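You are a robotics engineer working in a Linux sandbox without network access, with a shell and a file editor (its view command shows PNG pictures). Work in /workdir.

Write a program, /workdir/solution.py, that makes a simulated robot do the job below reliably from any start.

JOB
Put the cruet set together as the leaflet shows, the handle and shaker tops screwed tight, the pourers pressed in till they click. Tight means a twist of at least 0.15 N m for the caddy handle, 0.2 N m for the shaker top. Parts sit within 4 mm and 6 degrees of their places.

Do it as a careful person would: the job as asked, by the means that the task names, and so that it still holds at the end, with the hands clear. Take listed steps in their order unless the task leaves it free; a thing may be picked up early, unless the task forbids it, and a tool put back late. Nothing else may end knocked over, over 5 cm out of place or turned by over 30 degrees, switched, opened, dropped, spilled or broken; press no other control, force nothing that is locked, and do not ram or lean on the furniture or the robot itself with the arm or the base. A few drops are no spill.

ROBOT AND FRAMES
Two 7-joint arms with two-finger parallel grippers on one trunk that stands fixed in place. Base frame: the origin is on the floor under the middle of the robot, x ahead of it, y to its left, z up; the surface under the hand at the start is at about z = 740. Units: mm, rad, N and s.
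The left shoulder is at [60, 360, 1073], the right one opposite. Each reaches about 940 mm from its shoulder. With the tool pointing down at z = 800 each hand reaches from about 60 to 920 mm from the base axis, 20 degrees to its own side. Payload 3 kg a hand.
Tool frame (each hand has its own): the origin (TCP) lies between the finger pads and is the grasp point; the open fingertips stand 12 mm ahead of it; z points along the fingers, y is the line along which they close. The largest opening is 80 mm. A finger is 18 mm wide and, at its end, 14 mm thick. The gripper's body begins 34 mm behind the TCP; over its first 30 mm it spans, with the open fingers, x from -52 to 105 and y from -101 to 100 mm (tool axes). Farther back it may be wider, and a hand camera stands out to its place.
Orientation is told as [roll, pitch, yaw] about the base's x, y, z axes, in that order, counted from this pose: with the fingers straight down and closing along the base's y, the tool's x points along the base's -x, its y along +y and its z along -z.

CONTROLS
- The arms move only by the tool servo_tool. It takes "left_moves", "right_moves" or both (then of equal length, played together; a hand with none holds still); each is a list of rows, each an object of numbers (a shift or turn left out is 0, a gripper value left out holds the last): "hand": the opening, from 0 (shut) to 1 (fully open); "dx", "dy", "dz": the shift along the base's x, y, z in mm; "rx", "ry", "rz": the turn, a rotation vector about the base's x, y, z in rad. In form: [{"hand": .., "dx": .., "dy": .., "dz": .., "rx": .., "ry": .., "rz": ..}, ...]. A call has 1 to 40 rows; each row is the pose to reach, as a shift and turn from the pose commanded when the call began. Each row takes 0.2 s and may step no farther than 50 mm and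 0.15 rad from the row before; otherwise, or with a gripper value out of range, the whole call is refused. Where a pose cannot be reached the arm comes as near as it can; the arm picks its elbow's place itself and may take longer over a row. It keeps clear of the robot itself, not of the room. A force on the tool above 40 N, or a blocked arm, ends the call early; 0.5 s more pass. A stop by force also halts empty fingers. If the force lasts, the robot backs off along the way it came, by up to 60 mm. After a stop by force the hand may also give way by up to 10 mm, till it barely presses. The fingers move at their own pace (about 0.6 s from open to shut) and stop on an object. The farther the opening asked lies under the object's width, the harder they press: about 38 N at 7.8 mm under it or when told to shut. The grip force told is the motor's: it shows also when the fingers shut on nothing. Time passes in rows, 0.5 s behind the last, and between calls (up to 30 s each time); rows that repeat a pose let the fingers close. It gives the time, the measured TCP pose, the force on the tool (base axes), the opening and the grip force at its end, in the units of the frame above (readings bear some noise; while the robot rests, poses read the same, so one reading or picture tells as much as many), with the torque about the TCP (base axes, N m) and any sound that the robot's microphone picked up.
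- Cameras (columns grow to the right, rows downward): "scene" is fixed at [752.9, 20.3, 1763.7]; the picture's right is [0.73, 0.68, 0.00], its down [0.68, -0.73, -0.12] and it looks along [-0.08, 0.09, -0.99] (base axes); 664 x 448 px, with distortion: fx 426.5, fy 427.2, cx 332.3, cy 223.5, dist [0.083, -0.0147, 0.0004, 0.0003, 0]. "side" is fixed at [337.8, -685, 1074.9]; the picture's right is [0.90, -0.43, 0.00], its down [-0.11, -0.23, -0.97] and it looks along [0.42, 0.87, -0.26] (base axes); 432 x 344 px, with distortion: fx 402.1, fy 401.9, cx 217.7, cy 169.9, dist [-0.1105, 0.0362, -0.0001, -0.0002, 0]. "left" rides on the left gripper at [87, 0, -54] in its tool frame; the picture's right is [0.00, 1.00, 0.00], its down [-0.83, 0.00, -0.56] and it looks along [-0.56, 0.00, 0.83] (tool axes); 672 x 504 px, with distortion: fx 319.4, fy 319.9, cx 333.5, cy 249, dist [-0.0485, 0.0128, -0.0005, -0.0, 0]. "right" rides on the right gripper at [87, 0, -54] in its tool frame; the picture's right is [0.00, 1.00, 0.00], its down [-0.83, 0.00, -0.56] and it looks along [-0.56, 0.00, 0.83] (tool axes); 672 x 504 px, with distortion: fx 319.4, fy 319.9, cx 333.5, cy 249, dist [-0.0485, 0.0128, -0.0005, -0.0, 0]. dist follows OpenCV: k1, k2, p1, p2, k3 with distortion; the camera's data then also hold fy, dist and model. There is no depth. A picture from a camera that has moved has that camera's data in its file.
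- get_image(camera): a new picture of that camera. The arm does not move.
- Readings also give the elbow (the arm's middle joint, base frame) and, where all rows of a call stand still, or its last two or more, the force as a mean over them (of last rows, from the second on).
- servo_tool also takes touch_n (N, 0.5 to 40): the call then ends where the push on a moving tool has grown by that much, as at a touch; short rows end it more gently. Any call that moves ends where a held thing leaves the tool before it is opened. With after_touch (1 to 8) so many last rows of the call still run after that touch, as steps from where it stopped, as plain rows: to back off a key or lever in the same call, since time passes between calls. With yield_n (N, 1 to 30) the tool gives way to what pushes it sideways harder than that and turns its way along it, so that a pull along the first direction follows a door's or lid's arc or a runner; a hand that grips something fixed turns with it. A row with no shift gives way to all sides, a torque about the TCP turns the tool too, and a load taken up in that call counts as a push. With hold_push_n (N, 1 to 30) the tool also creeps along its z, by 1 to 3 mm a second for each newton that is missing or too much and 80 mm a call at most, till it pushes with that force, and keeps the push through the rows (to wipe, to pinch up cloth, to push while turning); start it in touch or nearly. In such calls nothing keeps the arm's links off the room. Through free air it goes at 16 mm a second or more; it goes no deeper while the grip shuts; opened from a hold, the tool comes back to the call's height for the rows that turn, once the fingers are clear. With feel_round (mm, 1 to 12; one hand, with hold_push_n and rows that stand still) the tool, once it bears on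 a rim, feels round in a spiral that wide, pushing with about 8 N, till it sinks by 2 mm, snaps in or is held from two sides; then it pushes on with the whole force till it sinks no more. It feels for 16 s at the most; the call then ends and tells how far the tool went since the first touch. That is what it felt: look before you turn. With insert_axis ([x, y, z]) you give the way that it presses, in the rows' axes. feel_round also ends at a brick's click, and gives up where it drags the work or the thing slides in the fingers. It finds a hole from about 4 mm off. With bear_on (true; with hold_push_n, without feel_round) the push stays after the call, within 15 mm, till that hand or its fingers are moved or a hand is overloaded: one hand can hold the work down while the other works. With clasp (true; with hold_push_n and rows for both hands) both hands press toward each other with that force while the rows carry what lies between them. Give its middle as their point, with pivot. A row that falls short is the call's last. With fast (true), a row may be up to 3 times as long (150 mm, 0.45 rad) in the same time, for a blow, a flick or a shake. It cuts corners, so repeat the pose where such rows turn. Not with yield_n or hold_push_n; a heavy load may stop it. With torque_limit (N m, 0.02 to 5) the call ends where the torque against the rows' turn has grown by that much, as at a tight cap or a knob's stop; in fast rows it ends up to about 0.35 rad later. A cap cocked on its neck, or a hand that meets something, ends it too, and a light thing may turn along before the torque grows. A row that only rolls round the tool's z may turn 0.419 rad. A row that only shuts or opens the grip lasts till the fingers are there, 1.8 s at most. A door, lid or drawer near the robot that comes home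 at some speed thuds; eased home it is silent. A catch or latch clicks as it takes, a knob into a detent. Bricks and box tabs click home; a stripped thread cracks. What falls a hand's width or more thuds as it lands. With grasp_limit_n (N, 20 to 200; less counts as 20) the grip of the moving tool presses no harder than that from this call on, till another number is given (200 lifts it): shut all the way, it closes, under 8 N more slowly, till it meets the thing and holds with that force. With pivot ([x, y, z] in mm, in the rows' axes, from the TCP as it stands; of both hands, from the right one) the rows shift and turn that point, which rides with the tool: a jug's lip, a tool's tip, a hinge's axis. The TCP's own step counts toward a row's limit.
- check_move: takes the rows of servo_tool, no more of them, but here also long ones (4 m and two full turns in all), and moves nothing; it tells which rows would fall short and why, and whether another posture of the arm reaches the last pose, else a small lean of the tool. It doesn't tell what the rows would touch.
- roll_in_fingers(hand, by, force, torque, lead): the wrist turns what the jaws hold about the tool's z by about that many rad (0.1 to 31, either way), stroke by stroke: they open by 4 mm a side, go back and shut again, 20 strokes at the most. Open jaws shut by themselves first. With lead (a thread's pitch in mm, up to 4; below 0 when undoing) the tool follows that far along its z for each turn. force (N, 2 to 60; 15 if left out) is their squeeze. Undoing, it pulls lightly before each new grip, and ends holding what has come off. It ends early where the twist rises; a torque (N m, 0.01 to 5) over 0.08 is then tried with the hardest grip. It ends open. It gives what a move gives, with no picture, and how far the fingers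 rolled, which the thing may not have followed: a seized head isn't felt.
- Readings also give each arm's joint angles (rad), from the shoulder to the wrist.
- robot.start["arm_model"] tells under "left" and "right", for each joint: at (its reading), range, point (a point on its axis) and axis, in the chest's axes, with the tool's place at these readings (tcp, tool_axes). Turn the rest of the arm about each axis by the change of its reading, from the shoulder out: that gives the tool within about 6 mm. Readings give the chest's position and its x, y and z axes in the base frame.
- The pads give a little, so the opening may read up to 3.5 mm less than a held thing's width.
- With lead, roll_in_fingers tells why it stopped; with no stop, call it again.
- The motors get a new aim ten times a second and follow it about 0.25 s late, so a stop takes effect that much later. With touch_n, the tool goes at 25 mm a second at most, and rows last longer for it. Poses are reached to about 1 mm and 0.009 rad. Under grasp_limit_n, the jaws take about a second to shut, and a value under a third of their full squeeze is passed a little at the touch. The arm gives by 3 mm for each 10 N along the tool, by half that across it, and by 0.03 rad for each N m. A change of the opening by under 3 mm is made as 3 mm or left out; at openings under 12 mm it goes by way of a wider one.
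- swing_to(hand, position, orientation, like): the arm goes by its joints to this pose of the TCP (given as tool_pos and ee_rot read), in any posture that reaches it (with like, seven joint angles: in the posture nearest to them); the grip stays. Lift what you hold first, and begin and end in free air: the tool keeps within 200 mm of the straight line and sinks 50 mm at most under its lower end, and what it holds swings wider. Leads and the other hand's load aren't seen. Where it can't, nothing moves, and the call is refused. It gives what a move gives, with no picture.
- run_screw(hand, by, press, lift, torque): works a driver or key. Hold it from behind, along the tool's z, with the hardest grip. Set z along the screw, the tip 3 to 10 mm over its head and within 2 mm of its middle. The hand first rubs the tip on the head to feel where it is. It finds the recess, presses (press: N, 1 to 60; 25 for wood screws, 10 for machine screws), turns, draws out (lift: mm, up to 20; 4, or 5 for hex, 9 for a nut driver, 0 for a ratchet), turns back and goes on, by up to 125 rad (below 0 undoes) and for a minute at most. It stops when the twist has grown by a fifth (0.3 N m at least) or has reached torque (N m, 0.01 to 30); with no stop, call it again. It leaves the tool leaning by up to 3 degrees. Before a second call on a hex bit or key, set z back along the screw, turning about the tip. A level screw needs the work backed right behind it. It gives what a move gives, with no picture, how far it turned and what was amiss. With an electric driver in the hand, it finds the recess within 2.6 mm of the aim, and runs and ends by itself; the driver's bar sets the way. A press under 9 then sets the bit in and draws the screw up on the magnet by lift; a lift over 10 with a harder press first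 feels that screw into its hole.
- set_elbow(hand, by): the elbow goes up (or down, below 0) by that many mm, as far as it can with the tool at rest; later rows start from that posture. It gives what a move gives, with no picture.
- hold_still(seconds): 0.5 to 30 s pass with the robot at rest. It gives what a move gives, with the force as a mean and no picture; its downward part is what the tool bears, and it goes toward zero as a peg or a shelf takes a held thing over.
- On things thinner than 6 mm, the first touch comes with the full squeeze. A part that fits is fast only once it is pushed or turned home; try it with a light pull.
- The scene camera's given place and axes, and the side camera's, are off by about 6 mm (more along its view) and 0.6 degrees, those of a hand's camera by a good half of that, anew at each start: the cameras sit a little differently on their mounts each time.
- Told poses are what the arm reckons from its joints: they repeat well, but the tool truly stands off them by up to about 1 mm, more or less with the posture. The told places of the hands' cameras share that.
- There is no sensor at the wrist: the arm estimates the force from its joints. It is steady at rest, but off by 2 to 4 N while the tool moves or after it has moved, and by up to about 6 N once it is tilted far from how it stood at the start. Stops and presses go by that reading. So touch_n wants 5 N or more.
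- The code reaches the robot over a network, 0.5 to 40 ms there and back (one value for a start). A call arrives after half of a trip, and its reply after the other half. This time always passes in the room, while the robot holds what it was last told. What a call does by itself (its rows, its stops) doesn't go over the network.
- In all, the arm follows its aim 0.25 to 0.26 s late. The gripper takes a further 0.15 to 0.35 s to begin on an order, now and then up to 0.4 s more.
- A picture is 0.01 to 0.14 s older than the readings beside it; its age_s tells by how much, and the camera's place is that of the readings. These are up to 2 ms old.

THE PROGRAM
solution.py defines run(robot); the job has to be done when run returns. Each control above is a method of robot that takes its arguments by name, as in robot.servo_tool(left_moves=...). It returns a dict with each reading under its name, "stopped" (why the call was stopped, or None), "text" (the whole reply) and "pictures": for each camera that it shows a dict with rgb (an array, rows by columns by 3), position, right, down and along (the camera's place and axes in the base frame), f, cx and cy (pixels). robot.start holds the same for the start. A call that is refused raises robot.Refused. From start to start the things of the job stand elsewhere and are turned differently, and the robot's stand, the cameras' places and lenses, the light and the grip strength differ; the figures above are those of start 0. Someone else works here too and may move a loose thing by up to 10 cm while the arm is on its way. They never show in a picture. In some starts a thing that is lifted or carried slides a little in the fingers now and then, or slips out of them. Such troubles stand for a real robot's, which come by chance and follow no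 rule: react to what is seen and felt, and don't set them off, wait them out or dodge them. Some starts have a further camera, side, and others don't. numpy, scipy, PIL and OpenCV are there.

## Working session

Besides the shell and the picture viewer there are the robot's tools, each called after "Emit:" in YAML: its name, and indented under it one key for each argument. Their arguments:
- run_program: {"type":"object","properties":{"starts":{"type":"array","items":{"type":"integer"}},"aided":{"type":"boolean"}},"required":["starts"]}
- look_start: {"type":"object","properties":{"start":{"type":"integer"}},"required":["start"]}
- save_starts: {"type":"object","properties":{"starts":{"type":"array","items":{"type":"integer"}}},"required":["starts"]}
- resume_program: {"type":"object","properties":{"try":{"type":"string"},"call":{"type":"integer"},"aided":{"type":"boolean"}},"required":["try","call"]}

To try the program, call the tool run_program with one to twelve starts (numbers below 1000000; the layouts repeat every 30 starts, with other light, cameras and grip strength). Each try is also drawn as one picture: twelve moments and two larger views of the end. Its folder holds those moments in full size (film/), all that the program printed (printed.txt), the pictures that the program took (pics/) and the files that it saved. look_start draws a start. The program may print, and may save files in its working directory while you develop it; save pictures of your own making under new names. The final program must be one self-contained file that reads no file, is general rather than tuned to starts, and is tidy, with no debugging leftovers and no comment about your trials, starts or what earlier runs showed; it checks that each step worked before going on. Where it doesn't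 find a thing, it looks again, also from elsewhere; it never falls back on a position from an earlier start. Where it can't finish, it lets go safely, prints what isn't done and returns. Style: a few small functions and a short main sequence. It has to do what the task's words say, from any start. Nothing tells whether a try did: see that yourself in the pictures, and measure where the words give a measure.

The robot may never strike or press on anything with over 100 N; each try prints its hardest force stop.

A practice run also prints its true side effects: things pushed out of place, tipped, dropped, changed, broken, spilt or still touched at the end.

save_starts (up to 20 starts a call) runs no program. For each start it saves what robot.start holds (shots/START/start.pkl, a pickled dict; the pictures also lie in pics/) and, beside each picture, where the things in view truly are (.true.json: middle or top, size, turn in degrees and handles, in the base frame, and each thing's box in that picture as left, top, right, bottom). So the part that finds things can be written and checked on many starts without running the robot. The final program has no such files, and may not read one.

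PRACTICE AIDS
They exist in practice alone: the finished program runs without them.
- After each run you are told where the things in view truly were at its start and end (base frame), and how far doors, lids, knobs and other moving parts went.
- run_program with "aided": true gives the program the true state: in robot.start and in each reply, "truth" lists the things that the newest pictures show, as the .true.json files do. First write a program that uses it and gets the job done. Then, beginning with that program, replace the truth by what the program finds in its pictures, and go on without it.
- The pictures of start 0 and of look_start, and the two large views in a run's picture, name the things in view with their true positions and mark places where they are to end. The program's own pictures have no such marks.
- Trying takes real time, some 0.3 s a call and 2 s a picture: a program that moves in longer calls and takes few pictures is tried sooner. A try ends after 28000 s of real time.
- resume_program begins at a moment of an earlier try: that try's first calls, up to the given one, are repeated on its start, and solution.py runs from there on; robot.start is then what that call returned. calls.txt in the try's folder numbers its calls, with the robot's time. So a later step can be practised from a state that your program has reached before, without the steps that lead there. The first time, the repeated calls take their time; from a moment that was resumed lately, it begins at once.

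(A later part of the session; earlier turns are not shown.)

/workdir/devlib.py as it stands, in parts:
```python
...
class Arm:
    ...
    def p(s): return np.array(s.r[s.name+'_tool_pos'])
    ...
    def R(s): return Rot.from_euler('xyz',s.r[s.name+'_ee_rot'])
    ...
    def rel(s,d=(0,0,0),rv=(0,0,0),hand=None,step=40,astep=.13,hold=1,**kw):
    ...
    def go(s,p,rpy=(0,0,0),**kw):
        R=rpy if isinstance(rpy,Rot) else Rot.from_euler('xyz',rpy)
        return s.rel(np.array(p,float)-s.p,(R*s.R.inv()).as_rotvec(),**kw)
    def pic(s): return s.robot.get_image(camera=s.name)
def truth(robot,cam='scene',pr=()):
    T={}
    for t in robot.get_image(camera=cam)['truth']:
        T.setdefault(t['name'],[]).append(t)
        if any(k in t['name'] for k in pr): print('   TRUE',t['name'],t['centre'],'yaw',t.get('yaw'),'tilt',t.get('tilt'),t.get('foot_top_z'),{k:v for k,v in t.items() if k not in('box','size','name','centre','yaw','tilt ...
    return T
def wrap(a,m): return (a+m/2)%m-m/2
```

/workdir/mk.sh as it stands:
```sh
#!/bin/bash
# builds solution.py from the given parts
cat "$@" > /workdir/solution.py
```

```bash
cd /workdir
grep -n "21[1-8]\.. s" runs/008_start0/calls.txt | tr '\n' ';'
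```

```text
130:130 211.2 s servo_tool;131:131 212.2 s hold_still;132:132 213.3 s servo_tool;133:133 213.3 s get_image;134:134 215.3 s servo_tool;135:135 217.4 s servo_tool;136:136 218.5 s servo_tool;
```

```bash
cd /workdir; cat > e5.py <<'E'
def run(robot):
    L=Arm(robot,'left');R=Arm(robot,'right')
    L.rel([0,0,100]);L.go([420,330,1000])
    R.go([500,-250,1000])
    truth(robot,pr=('base','plate'))
    C=np.array([472,30.]);a=np.radians(2);H=C+55.2*np.array([np.cos(a),np.sin(a)])
    j=[703,-137]
    R.go([*j,900],hand=.7);R.go([*j,820]);R.go([*j,820]);R.rel(hand=0,hold=0);R.rel([0,0,140])
    y=(0,0,a+.5)
    R.go([*H,960],y);R.go([*H,885],y);R.go([*H,885],y);truth(robot,'right',pr=('jar',))
    R.rel([0,0,-60],touch_n=6,step=5);truth(robot,'right',pr=('jar',))
    R.rel(hand=.65,hold=0);R.rel([0,0,130])
    c=[632,-134]
    R.go([*c,960]);R.go([*c,759]);R.go([*c,759]);R.rel(hand=0,hold=0);R.rel([0,0,200]);truth(robot,'right',pr=('top',))
    y=(0,0,a+.55)
    R.go([*H,960],y);R.go([*H,870],y);R.go([*H,870],y);truth(robot,'right',pr=('jar','top'))
    L.go([H[0]-40,H[1]+190,850],Rot.from_euler('z',-1.36)*Rot.from_euler('y',-.6));L.pic()
    R.rel([0,0,-22],touch_n=6,step=3);truth(robot,'left',pr=('jar','top'))
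    for k in range(8):
        R.rel(rv=[0,0,-1.1],astep=.2,hold_push_n=10,torque_limit=.3)
        z=R.p[2];st=R.r['stopped']
        truth(robot,'left',pr=('jar','top'))
        if st: break
        R.rel(hand=.6,hold=0);R.go([*H,z],y,astep=.14);R.rel(hand=0,hold=0)
E
./mk.sh devlib.py e5.py
```

```text
(no output)
```

Emit:
resume_program:
  try: "runs/008_start0"
  call: 132
  aided: true

```text
start 0: the program ran to its end; ended at 272 s after 43 calls; force stops 0; side effects: cruet jar is still touched; cruet top is still touched; picture: runs/009_start0/film.png
truly, at the start (base frame, mm): caddy base middle [659.0, 102.0, 774.0], turned 106.0 degrees; gallery plate middle [661.0, 377.0, 759.0], turned -83.0 degrees; oil bottle middle [778.0, -139.0, 806.0], turned 88.0 degrees; vinegar bottle middle [774.0, -239.0, 806.0], turned 88.0 degrees; shaker jar middle [703.0, -137.0, 790.0], turned 88.0 degrees; shaker jar middle [699.0, -236.0, 790.0], turned 88.0 degrees; caddy handle middle [779.0, 284.0, 804.0], turned 97.0 degrees; pourer middle [763.0, 435.0, 775.0], turned 97.0 degrees; pourer middle [771.0, 360.0, 775.0], turned 97.0 degrees; shaker top middle [632.0, -134.0, 754.0], turned 88.0 degrees; shaker top middle [628.0, -234.0, 754.0], turned 88.0 degrees; grey bottle tray middle [703.0, -187.0, 747.0], turned -92.0 degrees; grey caddy tray middle [688.0, 355.0, 750.0], turned -83.0 degrees
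truly, at the end (base frame, mm): caddy base middle [474.0, 32.0, 774.0], turned 136.0 degrees; gallery plate middle [474.0, 32.0, 794.0], turned -44.0 degrees; oil bottle middle [778.0, -139.0, 806.0], turned 88.0 degrees; vinegar bottle middle [774.0, -239.0, 806.0], turned 88.0 degrees; shaker jar middle [530.0, 33.0, 801.0], turned 94.0 degrees; shaker jar middle [699.0, -236.0, 790.0], turned 88.0 degrees; caddy handle middle [474.0, 32.0, 857.0], turned 173.0 degrees; pourer middle [763.0, 435.0, 775.0], turned 97.0 degrees; pourer middle [771.0, 360.0, 775.0], turned 97.0 degrees; shaker top middle [530.0, 33.0, 847.0], turned -29.0 degrees; shaker top middle [628.0, -234.0, 754.0], turned 88.0 degrees; grey caddy tray middle [688.0, 355.0, 750.0], turned -83.0 degrees; grey bottle tray middle [703.0, -187.0, 747.0], turned -92.0 degrees; cruet leaflet middle [948.0, 174.0, 873.0], turned -90.0 degrees
-0.26, 0.01] w 37.1 37.6 ["stopped in row 8 (right hand): the force on the tool changed by as much as was asked; the commanded pose now lies on the row's line, as far along as the tool got"]
   TRUE shaker jar [527.0, 33.0, 801.0] yaw 119.0 tilt 0 [756.0, 846.0] 
   TRUE shaker jar [699.0, -236.0, 790.0] yaw 88.0 tilt 0 [745.0, 835.0] 
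   TRUE shaker top [527.0, 33.0, 848.0] yaw 122.0 tilt 0 [839.0, 857.0] 
   TRUE shaker top [628.0, -234.0, 754.0] yaw 88.0 tilt 0 [745.0, 763.0] 
 right t 256.8 [527.5, 33.2, 852.3] [0.0, 0.002, -0.508] F [0.0, 0.9, 10.7] M [-0.32, 0.12, 0.06] w 37.1 37.7 []
   TRUE shaker jar [527.0, 33.0, 801.0] yaw 113.0 tilt 0 [756.0, 846.0] 
   TRUE shaker jar [699.0, -236.0, 790.0] yaw 88.0 tilt 0 [745.0, 835.0] 
   TRUE shaker top [527.0, 33.0, 847.0] yaw 59.0 tilt 0 [838.0, 856.0] 
   TRUE shaker top [628.0, -234.0, 754.0] yaw 88.0 tilt 0 [745.0, 763.0] 
 right t 258.4 [527.3, 33.2, 852.4] [0.0, 0.0, -0.508] F [1.7, 1.6, 0.2] M [-0.18, -0.2, -0.06] w 48.2 0.0 []
 right t 260.7 [526.7, 31.2, 847.6] [-0.005, 0.0, 0.581] F [2.2, 0.6, -0.4] M [-0.01, -0.01, -0.13] w 48.2 0.0 []
 right t 262.3 [526.7, 31.3, 847.7] [-0.005, 0.0, 0.581] F [2.2, 0.7, -0.4] M [-0.03, 0.01, -0.13] w 37.9 37.6 []
 right t 264.2 [527.0, 33.2, 847.2] [-0.004, 0.002, -0.52] F [-1.4, -0.6, 13.4] M [-0.07, -0.08, -0.05] w 37.9 38.0 []
   TRUE shaker jar [529.0, 33.0, 801.0] yaw 107.0 tilt 1 [756.0, 847.0] 
   TRUE shaker jar [699.0, -236.0, 790.0] yaw 88.0 tilt 0 [745.0, 835.0] 
   TRUE shaker top [529.0, 32.0, 847.0] yaw -5.0 tilt 1 [838.0, 856.0] 
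   TRUE shaker top [628.0, -234.0, 754.0] yaw 88.0 tilt 0 [745.0, 763.0] 
 right t 266.2 [526.9, 33.2, 847.3] [-0.005, 0.002, -0.52] F [1.1, -0.2, 1.2] M [-0.01, -0.15, -0.13] w 47.8 0.1 []
 right t 268.6 [527.0, 30.1, 841.1] [0.0, 0.0, 0.59] F [0.6, 2.1, -0.1] M [-0.09, -0.1, -0.09] w 47.8 0.0 []
 right t 270.2 [526.8, 30.3, 841.3] [0.005, 0.002, 0.592] F [-1.2, 3.5, -0.1] M [-0.04, -0.03, -0.13] w 37.4 37.9 []
 right t 271.5 [526.9, 32.0, 841.3] [0.002, 0.0, 0.175] F [0.1, 1.7, 1.8] M [-0.27, -0.11, 0.08] w 37.4 37.2 ['stopped in row 3 (right hand): the torque grew by the amount asked; the commanded pose is now the measured one']
   TRUE shaker jar [530.0, 33.0, 801.0] yaw 94.0 tilt 0 [756.0, 846.0] 
   TRUE shaker jar [699.0, -236.0, 790.0] yaw 88.0 tilt 0 [745.0, 835.0] 
   TRUE shaker top [530.0, 33.0, 847.0] yaw -29.0 tilt 1 [838.0, 856.0] 
   TRUE shaker top [628.0, -234.0, 754.0] yaw 88.0 tilt 0 [745.0, 763.0]
```

```bash
cd /workdir; d=$(ls -d runs/* | tail -1); echo $d; grep -v "w 48\.\|w 47\.\|\[699.0\|\[628.0" $d/printed.txt | cut -c1-200 | head -48
```

```text
runs/009_start0
 left t 214.6 [470.8, 30.8, 1001.3] [-0.002, -0.007, -0.309] F [0.6, 0.0, 0.0] M [-0.12, 0.15, -0.09] w 39.5 0.0 []
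 left t 217.0 [419.9, 329.0, 999.6] [-0.002, -0.002, -0.005] F [1.4, 1.2, 0.5] M [-0.18, 0.19, 0.03] w 39.5 0.0 []
 right t 220.3 [499.5, -249.9, 1000.1] [0.0, -0.002, -0.001] F [0.6, 0.9, -0.3] M [-0.23, -0.13, -0.25] w 80.0 0.1 []
   TRUE caddy base [472.0, 30.0, 774.0] yaw 138.0 tilt 0 [740.0, 808.0] 
   TRUE gallery plate [473.0, 30.0, 794.0] yaw -42.0 tilt 0 [790.0, 798.0] 
 right t 222.6 [703.1, -136.4, 899.7] [-0.002, -0.002, 0.0] F [1.0, 1.6, -0.1] M [-0.17, -0.07, -0.01] w 56.0 0.1 []
 right t 223.7 [703.2, -137.5, 820.3] [-0.002, -0.002, -0.001] F [0.2, 0.5, -0.9] M [-0.03, -0.22, -0.01] w 56.0 0.0 []
 right t 224.6 [703.2, -137.3, 820.4] [0.005, 0.004, -0.002] F [0.5, 0.5, -1.7] M [-0.03, -0.13, 0.1] w 56.0 0.1 []
 right t 226.2 [703.2, -137.3, 820.3] [0.005, 0.004, -0.002] F [0.4, 0.4, -1.8] M [-0.03, -0.14, 0.1] w 37.4 37.8 []
 right t 227.8 [702.9, -137.3, 960.4] [0.005, 0.004, -0.002] F [0.6, 1.2, -1.6] M [-0.27, -0.15, -0.08] w 37.4 37.9 []
 right t 229.9 [527.6, 32.2, 959.6] [-0.002, 0.0, 0.534] F [1.3, 1.9, -0.4] M [-0.2, -0.05, -0.04] w 37.4 38.4 []
 right t 231.0 [527.1, 31.9, 884.5] [-0.002, 0.0, 0.543] F [0.9, 0.1, 0.4] M [-0.22, -0.16, 0.1] w 37.4 37.7 []
 right t 231.9 [527.0, 31.7, 885.6] [-0.001, 0.0, 0.534] F [0.8, 0.3, 0.2] M [-0.13, -0.25, 0.02] w 37.4 38.2 []
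   TRUE shaker jar [527.0, 32.0, 856.0] yaw 119.0 tilt 0 [811.0, 901.0] 
 right t 235.0 [528.2, 31.9, 830.8] [-0.001, 0.0, 0.534] F [0.4, 1.2, 0.4] M [-0.25, -0.17, 0.02] w 37.4 37.7 ["stopped in row 13 (right hand): the force on the tool changed by as much as was asked; t
   TRUE shaker jar [528.0, 32.0, 801.0] yaw 118.0 tilt 0 [756.0, 846.0] 
 right t 236.0 [528.3, 31.8, 830.8] [-0.001, 0.0, 0.534] F [0.5, 1.2, 0.5] M [-0.25, -0.16, 0.02] w 52.5 0.1 []
 right t 237.5 [527.9, 32.1, 960.9] [-0.001, 0.0, 0.534] F [0.2, 0.5, 0.6] M [-0.04, -0.12, -0.21] w 52.5 0.0 []
 right t 239.4 [632.5, -134.4, 960.0] [0.0, 0.002, 0.0] F [1.2, 1.5, -0.3] M [-0.25, 0.02, -0.05] w 52.5 0.1 []
 right t 241.3 [632.1, -133.4, 758.9] [0.0, 0.002, 0.0] F [0.6, 0.4, 0.2] M [-0.13, -0.1, 0.0] w 52.5 0.1 []
 right t 242.2 [632.0, -133.7, 759.2] [0.0, 0.0, 0.002] F [0.9, 0.5, 0.3] M [-0.05, -0.18, -0.05] w 52.5 0.1 []
 right t 243.9 [632.1, -134.2, 759.3] [-0.003, -0.004, 0.002] F [1.1, 1.1, 0.0] M [-0.15, -0.05, 0.05] w 37.1 37.8 []
 right t 245.6 [631.5, -134.6, 959.5] [-0.003, -0.004, 0.002] F [0.6, 1.2, 1.0] M [-0.11, 0.03, -0.01] w 37.1 38.0 []
   TRUE shaker top [631.0, -134.0, 955.0] yaw 88.0 tilt 0 [946.0, 964.0] 
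 right t 247.3 [527.5, 32.9, 959.7] [0.007, 0.0, 0.581] F [-0.3, 1.8, 0.5] M [-0.01, -0.26, -0.11] w 37.1 38.0 []
 right t 248.6 [527.2, 30.7, 869.8] [-0.002, -0.002, 0.581] F [-0.1, 0.1, 0.3] M [-0.14, -0.28, -0.08] w 37.1 38.5 []
 right t 249.5 [527.4, 32.2, 869.8] [-0.002, -0.002, 0.59] F [-0.3, -0.5, 0.0] M [-0.1, -0.31, -0.04] w 37.1 37.9 []
   TRUE shaker jar [528.0, 32.0, 801.0] yaw 118.0 tilt 0 [756.0, 846.0] 
   TRUE shaker top [527.0, 32.0, 865.0] yaw 122.0 tilt 0 [856.0, 874.0] 
 left t 252.7 [486.9, 221.6, 850.1] [0.003, -0.597, -1.36] F [0.9, 0.5, 0.8] M [-0.19, 0.2, 0.0] w 39.5 0.1 []
 right t 254.9 [527.5, 32.7, 852.8] [-0.003, 0.005, 0.59] F [-0.5, 1.7, 1.1] M [-0.2, -0.26, 0.01] w 37.1 37.6 ["stopped in row 8 (right hand): the force on the tool changed by as much as was asked; t
   TRUE shaker jar [527.0, 33.0, 801.0] yaw 119.0 tilt 0 [756.0, 846.0] 
   TRUE shaker top [527.0, 33.0, 848.0] yaw 122.0 tilt 0 [839.0, 857.0] 
 right t 256.8 [527.5, 33.2, 852.3] [0.0, 0.002, -0.508] F [0.0, 0.9, 10.7] M [-0.32, 0.12, 0.06] w 37.1 37.7 []
   TRUE shaker jar [527.0, 33.0, 801.0] yaw 113.0 tilt 0 [756.0, 846.0] 
   TRUE shaker top [527.0, 33.0, 847.0] yaw 59.0 tilt 0 [838.0, 856.0] 
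 right t 262.3 [526.7, 31.3, 847.7] [-0.005, 0.0, 0.581] F [2.2, 0.7, -0.4] M [-0.03, 0.01, -0.13] w 37.9 37.6 []
 right t 264.2 [527.0, 33.2, 847.2] [-0.004, 0.002, -0.52] F [-1.4, -0.6, 13.4] M [-0.07, -0.08, -0.05] w 37.9 38.0 []
   TRUE shaker jar [529.0, 33.0, 801.0] yaw 107.0 tilt 1 [756.0, 847.0] 
   TRUE shaker top [529.0, 32.0, 847.0] yaw -5.0 tilt 1 [838.0, 856.0] 
 right t 270.2 [526.8, 30.3, 841.3] [0.005, 0.002, 0.592] F [-1.2, 3.5, -0.1] M [-0.04, -0.03, -0.13] w 37.4 37.9 []
 right t 271.5 [526.9, 32.0, 841.3] [0.002, 0.0, 0.175] F [0.1, 1.7, 1.8] M [-0.27, -0.11, 0.08] w 37.4 37.2 ['stopped in row 3 (right hand): the torque grew by the amount asked; the commanded pose is
   TRUE shaker jar [530.0, 33.0, 801.0] yaw 94.0 tilt 0 [756.0, 846.0] 
   TRUE shaker top [530.0, 33.0, 847.0] yaw -29.0 tilt 1 [838.0, 856.0] 
```

```bash
cd /workdir; grep -n "25[2-6]\.. s" runs/009_start0/calls.txt | tr '\n' ';'
cat > e6.py <<'E'
def run(robot):
    L=Arm(robot,'left');R=Arm(robot,'right')
    a=np.radians(2);H=np.array([527.3,32.6]);y=(0,0,a+.55)
    def tr():
        T=truth(robot,'left')
        print('    ',[(t['centre'],t['yaw'],t['tilt']) for n in('shaker jar','shaker top','caddy base') for t in T[n] if t['centre'][0]<600])
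    for k in range(16):
        push=10 if k<10 else 20
        R.rel(rv=[0,0,-1.1],astep=.15,hold_push_n=push,torque_limit=.35)
        z=R.p[2];st=R.r['stopped'];m=R.r['right_moment'][2];f=R.r['right_ft_force'][2]
        tr()
        R.rel([0,0,max(0,.45*f)],hold=0);R.rel(hand=.6,hold=0);R.go([*H,z],y,astep=.14);R.rel(hand=0,hold=0)
E
./mk.sh devlib.py e6.py
```

```text
160:160 252.7 s servo_tool;161:161 252.7 s get_image;162:162 254.9 s servo_tool;163:163 254.9 s get_image;164:164 256.8 s servo_tool;165:165 256.8 s get_image;
```

Emit:
resume_program:
  try: "runs/009_start0"
  call: 162
  aided: true

```text
start 0: the program ran to its end; ended at 377 s after 96 calls; force stops 0; side effects: cruet jar is still touched; cruet top is still touched; picture: runs/010_start0/film.png
truly, at the start (base frame, mm): caddy base middle [659.0, 102.0, 774.0], turned 106.0 degrees; gallery plate middle [661.0, 377.0, 759.0], turned -83.0 degrees; oil bottle middle [778.0, -139.0, 806.0], turned 88.0 degrees; vinegar bottle middle [774.0, -239.0, 806.0], turned 88.0 degrees; shaker jar middle [703.0, -137.0, 790.0], turned 88.0 degrees; shaker jar middle [699.0, -236.0, 790.0], turned 88.0 degrees; caddy handle middle [779.0, 284.0, 804.0], turned 97.0 degrees; pourer middle [763.0, 435.0, 775.0], turned 97.0 degrees; pourer middle [771.0, 360.0, 775.0], turned 97.0 degrees; shaker top middle [632.0, -134.0, 754.0], turned 88.0 degrees; shaker top middle [628.0, -234.0, 754.0], turned 88.0 degrees; grey bottle tray middle [703.0, -187.0, 747.0], turned -92.0 degrees; grey caddy tray middle [688.0, 355.0, 750.0], turned -83.0 degrees
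truly, at the end (base frame, mm): caddy base middle [475.0, 41.0, 774.0], turned 130.0 degrees; gallery plate middle [476.0, 41.0, 794.0], turned -51.0 degrees; oil bottle middle [778.0, -139.0, 806.0], turned 88.0 degrees; vinegar bottle middle [774.0, -239.0, 806.0], turned 88.0 degrees; shaker jar middle [531.0, 35.0, 801.0], turned -140.0 degrees; shaker jar middle [699.0, -236.0, 790.0], turned 88.0 degrees; caddy handle middle [475.0, 41.0, 857.0], turned 166.0 degrees; pourer middle [763.0, 435.0, 775.0], turned 97.0 degrees; pourer middle [771.0, 360.0, 775.0], turned 97.0 degrees; shaker top middle [531.0, 35.0, 844.0], turned 43.0 degrees; shaker top middle [628.0, -234.0, 754.0], turned 88.0 degrees; grey caddy tray middle [688.0, 355.0, 750.0], turned -83.0 degrees; grey bottle tray middle [703.0, -187.0, 747.0], turned -92.0 degrees; cruet leaflet middle [948.0, 174.0, 873.0], turned -90.0 degrees
.7, 31.5, 844.1] [-0.009, 0.0, 0.588] F [-0.4, 0.6, -0.5] M [-0.1, -0.12, -0.01] w 47.8 0.1 []
 right t 356.4 [526.7, 31.8, 844.3] [-0.003, 0.002, 0.59] F [-1.9, 1.6, -0.4] M [0.12, -0.02, -0.12] w 37.9 37.6 []
 right t 357.6 [527.2, 33.8, 844.3] [-0.01, -0.004, 0.34] F [-1.6, 0.6, -1.1] M [-0.16, -0.24, 0.04] w 37.9 37.5 ['stopped in row 3 (right hand): the torque grew by the amount asked; the commanded pose is now the measured one']
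     [([530.0, 35.0, 801.0], -54.0, 0), ([530.0, 35.0, 844.0], 129.0, 0), ([474.0, 38.0, 774.0], 132.0, 0)]
 right t 358.3 [527.1, 33.9, 844.3] [-0.01, -0.007, 0.34] F [-1.0, -0.2, -1.4] M [-0.17, -0.29, 0.03] w 37.9 37.9 []
 right t 359.2 [527.1, 33.9, 844.3] [-0.01, -0.007, 0.34] F [-0.8, 0.1, -1.6] M [-0.16, -0.29, 0.04] w 47.8 0.1 []
 right t 360.3 [528.4, 32.6, 844.3] [0.004, -0.002, 0.585] F [-0.6, -0.3, -0.8] M [-0.09, -0.31, -0.01] w 47.8 0.0 []
 right t 361.9 [528.2, 32.8, 844.3] [0.005, -0.002, 0.585] F [-0.7, -0.6, -1.0] M [-0.04, -0.3, 0.05] w 37.8 38.8 []
 right t 364.7 [528.5, 36.4, 844.2] [0.006, -0.005, -0.51] F [-2.9, 2.6, 19.4] M [-0.26, -0.2, 0.13] w 37.8 37.7 []
     [([531.0, 35.0, 801.0], -116.0, 0), ([531.0, 35.0, 844.0], 67.0, 0), ([474.0, 39.0, 774.0], 131.0, 0)]
 right t 365.4 [528.2, 34.8, 844.3] [0.009, 0.002, -0.517] F [2.3, 3.4, 2.8] M [0.18, -0.1, -0.05] w 37.8 37.9 []
 right t 366.9 [528.0, 34.9, 844.3] [0.009, 0.002, -0.517] F [1.3, 0.3, 0.2] M [0.08, 0.03, -0.09] w 47.7 0.0 []
 right t 369.3 [526.9, 30.9, 841.9] [-0.008, -0.003, 0.583] F [0.1, 0.9, 0.2] M [-0.18, -0.13, 0.08] w 47.7 0.0 []
 right t 370.9 [526.9, 30.8, 841.8] [-0.007, -0.004, 0.585] F [-0.1, 1.0, 0.2] M [-0.17, -0.23, -0.02] w 37.4 37.9 []
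 right t 372.4 [527.3, 34.4, 841.2] [-0.005, -0.009, 0.147] F [-0.5, -1.6, 2.0] M [-0.21, -0.26, 0.02] w 37.3 36.9 ['stopped in row 4 (right hand): the torque grew by the amount asked; the commanded pose is now the measured one']
     [([531.0, 35.0, 801.0], -140.0, 0), ([531.0, 35.0, 844.0], 43.0, 0), ([475.0, 41.0, 774.0], 130.0, 0)]
 right t 373.1 [527.3, 34.3, 841.7] [-0.003, -0.01, 0.148] F [-0.5, -0.2, 0.3] M [-0.07, -0.23, -0.05] w 37.3 37.1 []
 right t 374.1 [527.1, 34.6, 841.7] [-0.003, -0.01, 0.148] F [-0.5, -0.2, 0.3] M [-0.07, -0.23, -0.06] w 48.3 0.0 []
 right t 375.6 [528.0, 32.5, 841.3] [0.0, -0.009, 0.587] F [1.3, -0.1, -0.4] M [0.02, -0.02, -0.05] w 48.3 0.1 []
 right t 377.2 [527.9, 32.5, 841.4] [0.0, -0.009, 0.587] F [1.2, -0.1, -0.2] M [0.01, -0.03, -0.05] w 37.4 37.9 []
```

```bash
cd /workdir; d=$(ls -d runs/* | tail -1); echo $d; awk 'NR%6==1||NR%6==2' $d/printed.txt | cut -c1-170
```

```text
runs/010_start0
 right t 257.2 [527.5, 33.4, 852.2] [-0.003, -0.002, -0.513] F [-0.2, -0.9, 11.2] M [-0.14, -0.2, -0.08] w 37.1 38.2 []
     [([527.0, 33.0, 801.0], 115.0, 0), ([527.0, 33.0, 847.0], 58.0, 0), ([472.0, 30.0, 774.0], 138.0, 0)]
 right t 265.3 [528.5, 33.1, 851.2] [0.002, 0.002, -0.512] F [1.4, -0.8, 10.5] M [-0.3, 0.13, 0.0] w 37.0 38.2 []
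     [([529.0, 33.0, 801.0], 109.0, 0), ([529.0, 33.0, 847.0], -5.0, 0), ([472.0, 30.0, 774.0], 138.0, 0)]
 right t 273.5 [528.4, 33.6, 850.4] [0.0, -0.002, -0.515] F [0.2, 0.1, 11.0] M [-0.16, 0.09, 0.02] w 37.0 37.9 []
     [([528.0, 33.0, 801.0], 105.0, 0), ([529.0, 33.0, 846.0], -68.0, 0), ([472.0, 30.0, 774.0], 138.0, 0)]
 right t 281.4 [527.8, 33.3, 850.0] [0.009, -0.002, -0.518] F [0.2, 1.6, 10.0] M [-0.45, 0.08, -0.16] w 36.6 38.0 []
     [([528.0, 33.0, 801.0], 101.0, 0), ([528.0, 33.0, 846.0], -131.0, 0), ([472.0, 30.0, 774.0], 138.0, 0)]
 right t 289.6 [527.8, 33.3, 849.9] [0.009, 0.001, -0.517] F [0.4, 2.5, 9.9] M [-0.16, -0.09, -0.25] w 36.6 37.7 []
     [([528.0, 33.0, 801.0], 97.0, 1), ([529.0, 33.0, 846.0], 166.0, 1), ([472.0, 30.0, 774.0], 138.0, 0)]
 right t 297.6 [527.9, 33.7, 849.7] [0.0, -0.005, -0.513] F [-0.7, -1.3, 7.9] M [-0.04, -0.08, -0.05] w 36.6 37.6 []
     [([528.0, 33.0, 801.0], 93.0, 0), ([528.0, 33.0, 845.0], 103.0, 0), ([472.0, 30.0, 774.0], 138.0, 0)]
 right t 305.6 [527.6, 33.7, 848.9] [0.0, 0.0, -0.519] F [-2.7, 1.3, 8.4] M [-0.17, -0.17, -0.08] w 37.0 37.5 []
     [([529.0, 33.0, 801.0], 90.0, 0), ([529.0, 33.0, 845.0], 40.0, 1), ([472.0, 30.0, 774.0], 138.0, 0)]
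 right t 313.5 [527.6, 33.8, 848.2] [0.004, -0.005, -0.513] F [-2.4, -0.4, 9.5] M [-0.01, -0.2, -0.03] w 37.0 38.1 []
     [([529.0, 34.0, 801.0], 87.0, 0), ([529.0, 33.0, 844.0], -23.0, 1), ([472.0, 30.0, 774.0], 138.0, 0)]
 right t 321.4 [527.9, 33.4, 848.1] [-0.005, -0.002, -0.508] F [-2.2, 0.5, 9.1] M [-0.12, -0.23, 0.02] w 37.1 37.7 []
     [([529.0, 33.0, 801.0], 79.0, 0), ([529.0, 33.0, 844.0], -85.0, 0), ([472.0, 30.0, 774.0], 138.0, 0)]
 right t 328.5 [526.8, 33.4, 848.1] [0.005, -0.004, 0.29] F [0.0, -0.6, -0.5] M [-0.1, -0.37, -0.05] w 37.1 38.3 ['stopped in row 3 (right hand): the torque grew by the a
     [([528.0, 34.0, 801.0], 64.0, 0), ([528.0, 34.0, 844.0], -103.0, 0), ([472.0, 30.0, 774.0], 138.0, 0)]
 right t 334.7 [527.8, 33.8, 847.2] [0.0, -0.004, 0.161] F [0.1, 0.7, 2.6] M [-0.09, -0.02, 0.06] w 36.5 37.1 ['stopped in row 4 (right hand): the torque grew by the amou
     [([528.0, 34.0, 801.0], 52.0, 0), ([528.0, 34.0, 844.0], -125.0, 0), ([472.0, 30.0, 774.0], 138.0, 0)]
 right t 341.3 [527.5, 33.6, 846.6] [0.003, -0.001, 0.098] F [-0.5, 0.3, 1.2] M [-0.19, -0.1, -0.12] w 37.0 37.7 ['stopped in row 5 (right hand): the torque grew by the a
     [([528.0, 34.0, 801.0], 24.0, 0), ([528.0, 34.0, 844.0], -153.0, 0), ([472.0, 30.0, 774.0], 138.0, 0)]
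 right t 350.2 [528.6, 36.1, 846.4] [0.007, -0.002, -0.519] F [-6.6, 1.5, 21.4] M [-0.16, -0.13, -0.04] w 37.0 38.1 []
     [([529.0, 36.0, 801.0], -39.0, 0), ([529.0, 36.0, 844.0], 144.0, 0), ([472.0, 37.0, 774.0], 133.0, 0)]
 right t 357.6 [527.2, 33.8, 844.3] [-0.01, -0.004, 0.34] F [-1.6, 0.6, -1.1] M [-0.16, -0.24, 0.04] w 37.9 37.5 ['stopped in row 3 (right hand): the torque grew by the a
     [([530.0, 35.0, 801.0], -54.0, 0), ([530.0, 35.0, 844.0], 129.0, 0), ([474.0, 38.0, 774.0], 132.0, 0)]
 right t 364.7 [528.5, 36.4, 844.2] [0.006, -0.005, -0.51] F [-2.9, 2.6, 19.4] M [-0.26, -0.2, 0.13] w 37.8 37.7 []
     [([531.0, 35.0, 801.0], -116.0, 0), ([531.0, 35.0, 844.0], 67.0, 0), ([474.0, 39.0, 774.0], 131.0, 0)]
 right t 372.4 [527.3, 34.4, 841.2] [-0.005, -0.009, 0.147] F [-0.5, -1.6, 2.0] M [-0.21, -0.26, 0.02] w 37.3 36.9 ['stopped in row 4 (right hand): the torque grew by the
     [([531.0, 35.0, 801.0], -140.0, 0), ([531.0, 35.0, 844.0], 43.0, 0), ([475.0, 41.0, 774.0], 130.0, 0)]
```

```bash
cd /workdir; grep -n " 32[0-8]\.. s" runs/010_start0/calls.txt | tr '\n' ';'
cat > e7.py <<'E'
def run(robot):
    L=Arm(robot,'left');R=Arm(robot,'right')
    Arm.show=lambda s,tag='':None
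    a=np.radians(2);H=np.array([527.6,33.2]);y=(0,0,a+.55)
    def tr():
        T=truth(robot,'left')
        j,t,b=[[t for t in T[n] if t['centre'][0]<600][0] for n in('shaker jar','shaker top','caddy base')]
        return j['centre'][:2],j['yaw'],'rel',wrap(t['yaw']-j['yaw'],360),'base',b['centre'][:2],b['yaw']
    z=848.2
    print(tr())
    for push,lim in [(6,.1),(6,.15),(6,.2),(10,.15),(10,.2),(10,.25),(15,.2),(15,.25),(15,.3),(15,.4),(20,.3),(20,.35),(20,.4),(20,.5),(25,.4),(25,.5),(25,.6)]:
        rows=[{'dz':0}]*5+[{'rz':-.08*k} for k in range(1,9)]
        R.r=robot.servo_tool(right_moves=rows,hold_push_n=push,torque_limit=lim)
        f=R.r['right_ft_force'];t=tr()
        print(push,lim,'STOP' if R.r['stopped'] else 'free',round(a+.55-R.R.as_rotvec()[2],2),f,R.r['right_moment'][2],R.p[2],*t)
        R.rel([0,0,max(0,.5*f[2])],hold=0);R.rel(hand=.6,hold=0);R.go([*t[0],z+1],y,astep=.14);R.go([*t[0],z],y,astep=.14);R.rel(hand=0,hold=0)
    R.rel(hand=.6,hold=0);R.rel([0,0,150])
    for lim in (.05,.1,.15,.2):
        o=[]
        for k in range(8):
            R.go([500,-100,1000],y);R.rel(rv=[0,0,-1.1],astep=.1,torque_limit=lim);o.append(round(a+.55-R.R.as_rotvec()[2],2))
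        print('air',lim,o)
E
./mk.sh devlib.py e7.py
```

```text
211:211 321.4 s servo_tool;212:212 321.4 s get_image;213:213 322.1 s servo_tool;214:214 323.2 s servo_tool;215:215 325.5 s servo_tool;216:216 327.2 s servo_tool;217:217 328.5 s servo_tool;218:218 328.5 s get_image;
```

Emit:
resume_program:
  try: "runs/010_start0"
  call: 216
  aided: true

```text
start 0: the program ran to its end; ended at 640 s after 186 calls; force stops 1, the hardest at 40 N; side effects: none; picture: runs/011_start0/film.png
truly, at the start (base frame, mm): caddy base middle [659.0, 102.0, 774.0], turned 106.0 degrees; gallery plate middle [661.0, 377.0, 759.0], turned -83.0 degrees; oil bottle middle [778.0, -139.0, 806.0], turned 88.0 degrees; vinegar bottle middle [774.0, -239.0, 806.0], turned 88.0 degrees; shaker jar middle [703.0, -137.0, 790.0], turned 88.0 degrees; shaker jar middle [699.0, -236.0, 790.0], turned 88.0 degrees; caddy handle middle [779.0, 284.0, 804.0], turned 97.0 degrees; pourer middle [763.0, 435.0, 775.0], turned 97.0 degrees; pourer middle [771.0, 360.0, 775.0], turned 97.0 degrees; shaker top middle [632.0, -134.0, 754.0], turned 88.0 degrees; shaker top middle [628.0, -234.0, 754.0], turned 88.0 degrees; grey bottle tray middle [703.0, -187.0, 747.0], turned -92.0 degrees; grey caddy tray middle [688.0, 355.0, 750.0], turned -83.0 degrees
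truly, at the end (base frame, mm): caddy base middle [473.0, 33.0, 774.0], turned 137.0 degrees; gallery plate middle [473.0, 33.0, 794.0], turned -42.0 degrees; oil bottle middle [778.0, -139.0, 806.0], turned 88.0 degrees; vinegar bottle middle [774.0, -239.0, 806.0], turned 88.0 degrees; shaker jar middle [528.0, 36.0, 801.0], turned 86.0 degrees; shaker jar middle [699.0, -236.0, 790.0], turned 88.0 degrees; caddy handle middle [473.0, 33.0, 857.0], turned 174.0 degrees; pourer middle [763.0, 435.0, 775.0], turned 97.0 degrees; pourer middle [771.0, 360.0, 775.0], turned 97.0 degrees; shaker top middle [528.0, 36.0, 844.0], turned -90.0 degrees; shaker top middle [628.0, -234.0, 754.0], turned 88.0 degrees; grey caddy tray middle [688.0, 355.0, 750.0], turned -83.0 degrees; grey bottle tray middle [703.0, -187.0, 747.0], turned -92.0 degrees
([529.0, 33.0], 79.0, 'rel', -165.0, 'base', [472.0, 30.0], 138.0)
6 0.1 STOP 0.02 [1.5, 0.9, 0.0] -0.11 848.1 [528.0, 33.0] 77.0 rel -164.0 base [472.0, 30.0] 138.0
6 0.15 free 0.63 [-2.3, -0.5, 6.5] 0.04 848.3 [529.0, 34.0] 41.0 rel -164.0 base [472.0, 30.0] 138.0
6 0.2 free 0.64 [0.2, -1.2, 7.5] 0.01 847.9 [528.0, 34.0] 4.0 rel -164.0 base [472.0, 30.0] 138.0
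10 0.15 STOP 0.2 [-1.3, -0.1, 0.2] -0.04 848.2 [527.0, 34.0] -6.0 rel -166.0 base [472.0, 30.0] 138.0
10 0.2 free 0.64 [-0.9, -2.2, 9.7] -0.07 848.1 [528.0, 34.0] -41.0 rel -167.0 base [472.0, 30.0] 138.0
10 0.25 free 0.64 [-1.5, -1.8, 8.2] 0.04 848.8 [528.0, 34.0] -77.0 rel -168.0 base [472.0, 30.0] 138.0
15 0.2 STOP 0.01 [0.6, -0.5, -0.1] -0.04 847.7 [528.0, 34.0] -75.0 rel -170.0 base [472.0, 30.0] 138.0
15 0.25 STOP 0.03 [1.8, -0.7, 1.5] -0.1 848.5 [528.0, 34.0] -77.0 rel -170.0 base [472.0, 30.0] 138.0
15 0.3 free 0.64 [-1.9, -2.9, 16.0] -0.02 847.9 [528.0, 34.0] -107.0 rel -177.0 base [473.0, 30.0] 138.0
15 0.4 STOP 0.17 [0.1, -0.4, 2.6] -0.07 848.1 [528.0, 34.0] -116.0 rel -177.0 base [473.0, 30.0] 138.0
20 0.3 STOP 0.02 [1.1, 1.4, 1.0] -0.04 848.3 [528.0, 34.0] -116.0 rel -177.0 base [473.0, 30.0] 138.0
20 0.35 STOP 0.55 [-0.4, -0.5, 0.9] -0.03 846.4 [528.0, 35.0] -142.0 rel -176.0 base [473.0, 30.0] 138.0
20 0.4 free 0.63 [-3.3, -4.8, 19.9] 0.09 846.4 [529.0, 35.0] -172.0 rel -177.0 base [473.0, 31.0] 138.0
20 0.5 free 0.63 [0.0, -2.8, 18.4] 0.03 846.3 [528.0, 35.0] 158.0 rel -177.0 base [473.0, 31.0] 138.0
25 0.4 STOP 0.25 [0.4, 2.5, 0.7] -0.08 846.5 [528.0, 35.0] 147.0 rel -177.0 base [473.0, 31.0] 138.0
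25 0.5 free 0.63 [-3.7, -1.8, 23.7] 0.11 846.1 [529.0, 36.0] 113.0 rel -177.0 base [473.0, 31.0] 138.0
25 0.6 STOP 0.48 [0.0, -0.7, 1.1] 0.0 846.3 [528.0, 36.0] 86.0 rel -177.0 base [473.0, 32.0] 137.0
air 0.05 [np.float64(0.2), np.float64(1.1), np.float64(1.1), np.float64(1.1), np.float64(0.75), np.float64(0.07), np.float64(1.1), np.float64(1.1)]
air 0.1 [np.float64(0.9), np.float64(1.1), np.float64(1.1), np.float64(0.19), np.float64(0.07), np.float64(0.07), np.float64(1.1), np.float64(1.1)]
air 0.15 [np.float64(0.33), np.float64(1.1), np.float64(1.1), np.float64(1.1), np.float64(1.1), np.float64(1.1), np.float64(1.1), np.float64(1.1)]
air 0.2 [np.float64(1.1), np.float64(1.1), np.float64(1.1), np.float64(1.1), np.float64(1.1), np.float64(1.1), np.float64(1.1), np.float64(1.1)]
```

```bash
cd /workdir
cat > e8.py <<'E'
def run(robot):
    L=Arm(robot,'left');R=Arm(robot,'right')
    L.go([420,330,1000]);R.go([500,-200,1020])
    C=np.array([473,33.]);a=np.radians(93);H=C+55.2*np.array([np.cos(a),np.sin(a)])
    j=[778,-139]
    R.go([*j,1020],hand=.6);R.go([*j,863]);R.go([*j,863]);R.rel(hand=0,hold=0);R.rel([0,0,190]);truth(robot,'right',pr=('oil',))
    y=(0,0,a)
    R.go([*H,1050],y);R.go([*H,925],y);R.go([*H,925],y);truth(robot,'right',pr=('oil',))
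    R.rel([0,0,-60],touch_n=6,step=5);truth(robot,'right',pr=('oil',))
    R.rel(hand=.55,hold=0);R.rel([0,0,130]);R.go([480,-250,1000])
    R.go([H[0],H[1]-210,900],Rot.from_euler('z',1.57)*Rot.from_euler('y',-.6))
    c=[771,360]
    L.go([*c,900],hand=.6);L.go([*c,774]);L.go([*c,774]);L.pic();L.rel(hand=0,hold=0);L.rel([0,0,200]);truth(robot,'left',pr=('pourer',))
    y=(0,0,a-np.pi)
    L.go([*H,974],y);L.go([*H,912],y);L.go([*H,912],y);truth(robot,'right',pr=('pourer','oil'))
    for f in (6,12,20,30,38):
        L.rel([0,0,-24],touch_n=f,step=2);truth(robot,'right',pr=('pourer',))
        if 'click' in L.r['text']: break
    L.rel([0,0,10],touch_n=6,step=1);truth(robot,'right',pr=('pourer','oil'))
E
./mk.sh devlib.py e8.py; tail -1 runs/011_start0/calls.txt
```

```text
402 639.8 s servo_tool
```

Emit:
resume_program:
  try: "runs/011_start0"
  call: 340
  aided: true

```text
start 0: the program ran to its end; ended at 543 s after 41 calls; force stops 2, the hardest at 43 N; side effects: cruet bottle is still touched; cruet pourer is still touched; picture: runs/012_start0/film.png
truly, at the start (base frame, mm): caddy base middle [659.0, 102.0, 774.0], turned 106.0 degrees; gallery plate middle [661.0, 377.0, 759.0], turned -83.0 degrees; oil bottle middle [778.0, -139.0, 806.0], turned 88.0 degrees; vinegar bottle middle [774.0, -239.0, 806.0], turned 88.0 degrees; shaker jar middle [703.0, -137.0, 790.0], turned 88.0 degrees; shaker jar middle [699.0, -236.0, 790.0], turned 88.0 degrees; caddy handle middle [779.0, 284.0, 804.0], turned 97.0 degrees; pourer middle [763.0, 435.0, 775.0], turned 97.0 degrees; pourer middle [771.0, 360.0, 775.0], turned 97.0 degrees; shaker top middle [632.0, -134.0, 754.0], turned 88.0 degrees; shaker top middle [628.0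, -234.0, 754.0], turned 88.0 degrees; grey bottle tray middle [703.0, -187.0, 747.0], turned -92.0 degrees; grey caddy tray middle [688.0, 355.0, 750.0], turned -83.0 degrees
truly, at the end (base frame, mm): caddy base middle [473.0, 33.0, 774.0], turned 137.0 degrees; gallery plate middle [473.0, 33.0, 794.0], turned -43.0 degrees; oil bottle middle [472.0, 88.0, 826.0], turned -178.0 degrees; vinegar bottle middle [774.0, -239.0, 806.0], turned 88.0 degrees; shaker jar middle [529.0, 36.0, 801.0], turned 86.0 degrees; shaker jar middle [699.0, -236.0, 790.0], turned 88.0 degrees; caddy handle middle [473.0, 33.0, 857.0], turned 174.0 degrees; pourer middle [762.0, 435.0, 775.0], turned 97.0 degrees; pourer middle [473.0, 87.0, 901.0], turned 11.0 degrees; shaker top middle [529.0, 36.0, 844.0], turned -91.0 degrees; shaker top middle [628.0, -234.0, 754.0], turned 88.0 degrees; grey bottle tray middle [703.0, -187.0, 747.0], turned -92.0 degrees; grey caddy tray middle [688.0, 356.0, 750.0], turned -83.0 degrees
, "stopped in row 13 (left hand): the force on the tool changed by as much as was asked; the commanded pose now lies on the row's line, as far along as the tool got"]
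   TRUE pourer [762.0, 435.0, 775.0] yaw 97.0 tilt 0 [747.0, 803.0] 
   TRUE pourer [471.0, 88.0, 893.0] yaw 10.0 tilt 0 [865.0, 921.0] 
 left t 534.1 [471.4, 87.2, 892.0] [0.003, -0.001, -1.522] F [0.3, -0.9, -0.3] M [0.08, 0.07, 0.09] w 21.8 38.0 ['stops so far: 1, the hardest at 40 N', "stopped in row 4 (left hand): the force on the tool changed by as much as was asked; the commanded pose now lies on the row's line, as far along as the tool got"]
   TRUE pourer [762.0, 435.0, 775.0] yaw 97.0 tilt 0 [747.0, 803.0] 
   TRUE pourer [472.0, 88.0, 893.0] yaw 10.0 tilt 0 [865.0, 921.0] 
 left t 535.9 [471.2, 87.3, 890.6] [0.003, -0.001, -1.522] F [-0.7, -1.4, 2.4] M [0.14, 0.01, 0.05] w 21.8 37.7 ['heard: snap', 'stops so far: 1, the hardest at 40 N', "stopped in row 6 (left hand): the force on the tool changed by as much as was asked; the commanded pose now lies on the row's line, as far along as the tool got"]
   TRUE pourer [762.0, 435.0, 775.0] yaw 97.0 tilt 0 [747.0, 803.0] 
   TRUE pourer [472.0, 88.0, 892.0] yaw 11.0 tilt 0 [864.0, 920.0] 
 left t 538.0 [471.2, 87.2, 890.6] [0.003, -0.001, -1.522] F [-0.7, -0.8, 0.7] M [-0.01, -0.09, 0.0] w 21.8 38.1 ['stops so far: 1, the hardest at 40 N', "stopped in row 8 (left hand): the force on the tool changed by as much as was asked; the commanded pose now lies on the row's line, as far along as the tool got"]
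   TRUE pourer [762.0, 435.0, 775.0] yaw 97.0 tilt 0 [747.0, 803.0] 
   TRUE pourer [472.0, 88.0, 892.0] yaw 11.0 tilt 0 [864.0, 920.0] 
 left t 540.5 [471.9, 86.8, 890.7] [0.002, -0.007, -1.524] F [-1.7, 0.3, 4.6] M [-0.12, 0.3, 0.01] w 21.8 38.1 ['stops so far: 2, the hardest at 43 N', 'stopped in row 10 (left hand): the force on the tool passed its limit at 43 N (the readings are from after the stop); the commanded pose is now the measured one']
   TRUE pourer [762.0, 435.0, 775.0] yaw 97.0 tilt 0 [747.0, 803.0] 
   TRUE pourer [472.0, 87.0, 892.0] yaw 11.0 tilt 0 [864.0, 920.0] 
 left t 543.3 [472.2, 87.1, 899.8] [0.004, -0.009, -1.524] F [-0.1, -0.1, -0.9] M [0.05, 0.25, 0.06] w 21.8 38.2 ['stops so far: 2, the hardest at 43 N']
   TRUE oil bottle [472.0, 88.0, 826.0] yaw -178.0 tilt 0 [765.0, 888.0] 
   TRUE pourer [762.0, 435.0, 775.0] yaw 97.0 tilt 0 [747.0, 803.0] 
   TRUE pourer [473.0, 87.0, 901.0] yaw 11.0 tilt 0 [873.0, 929.0]
```

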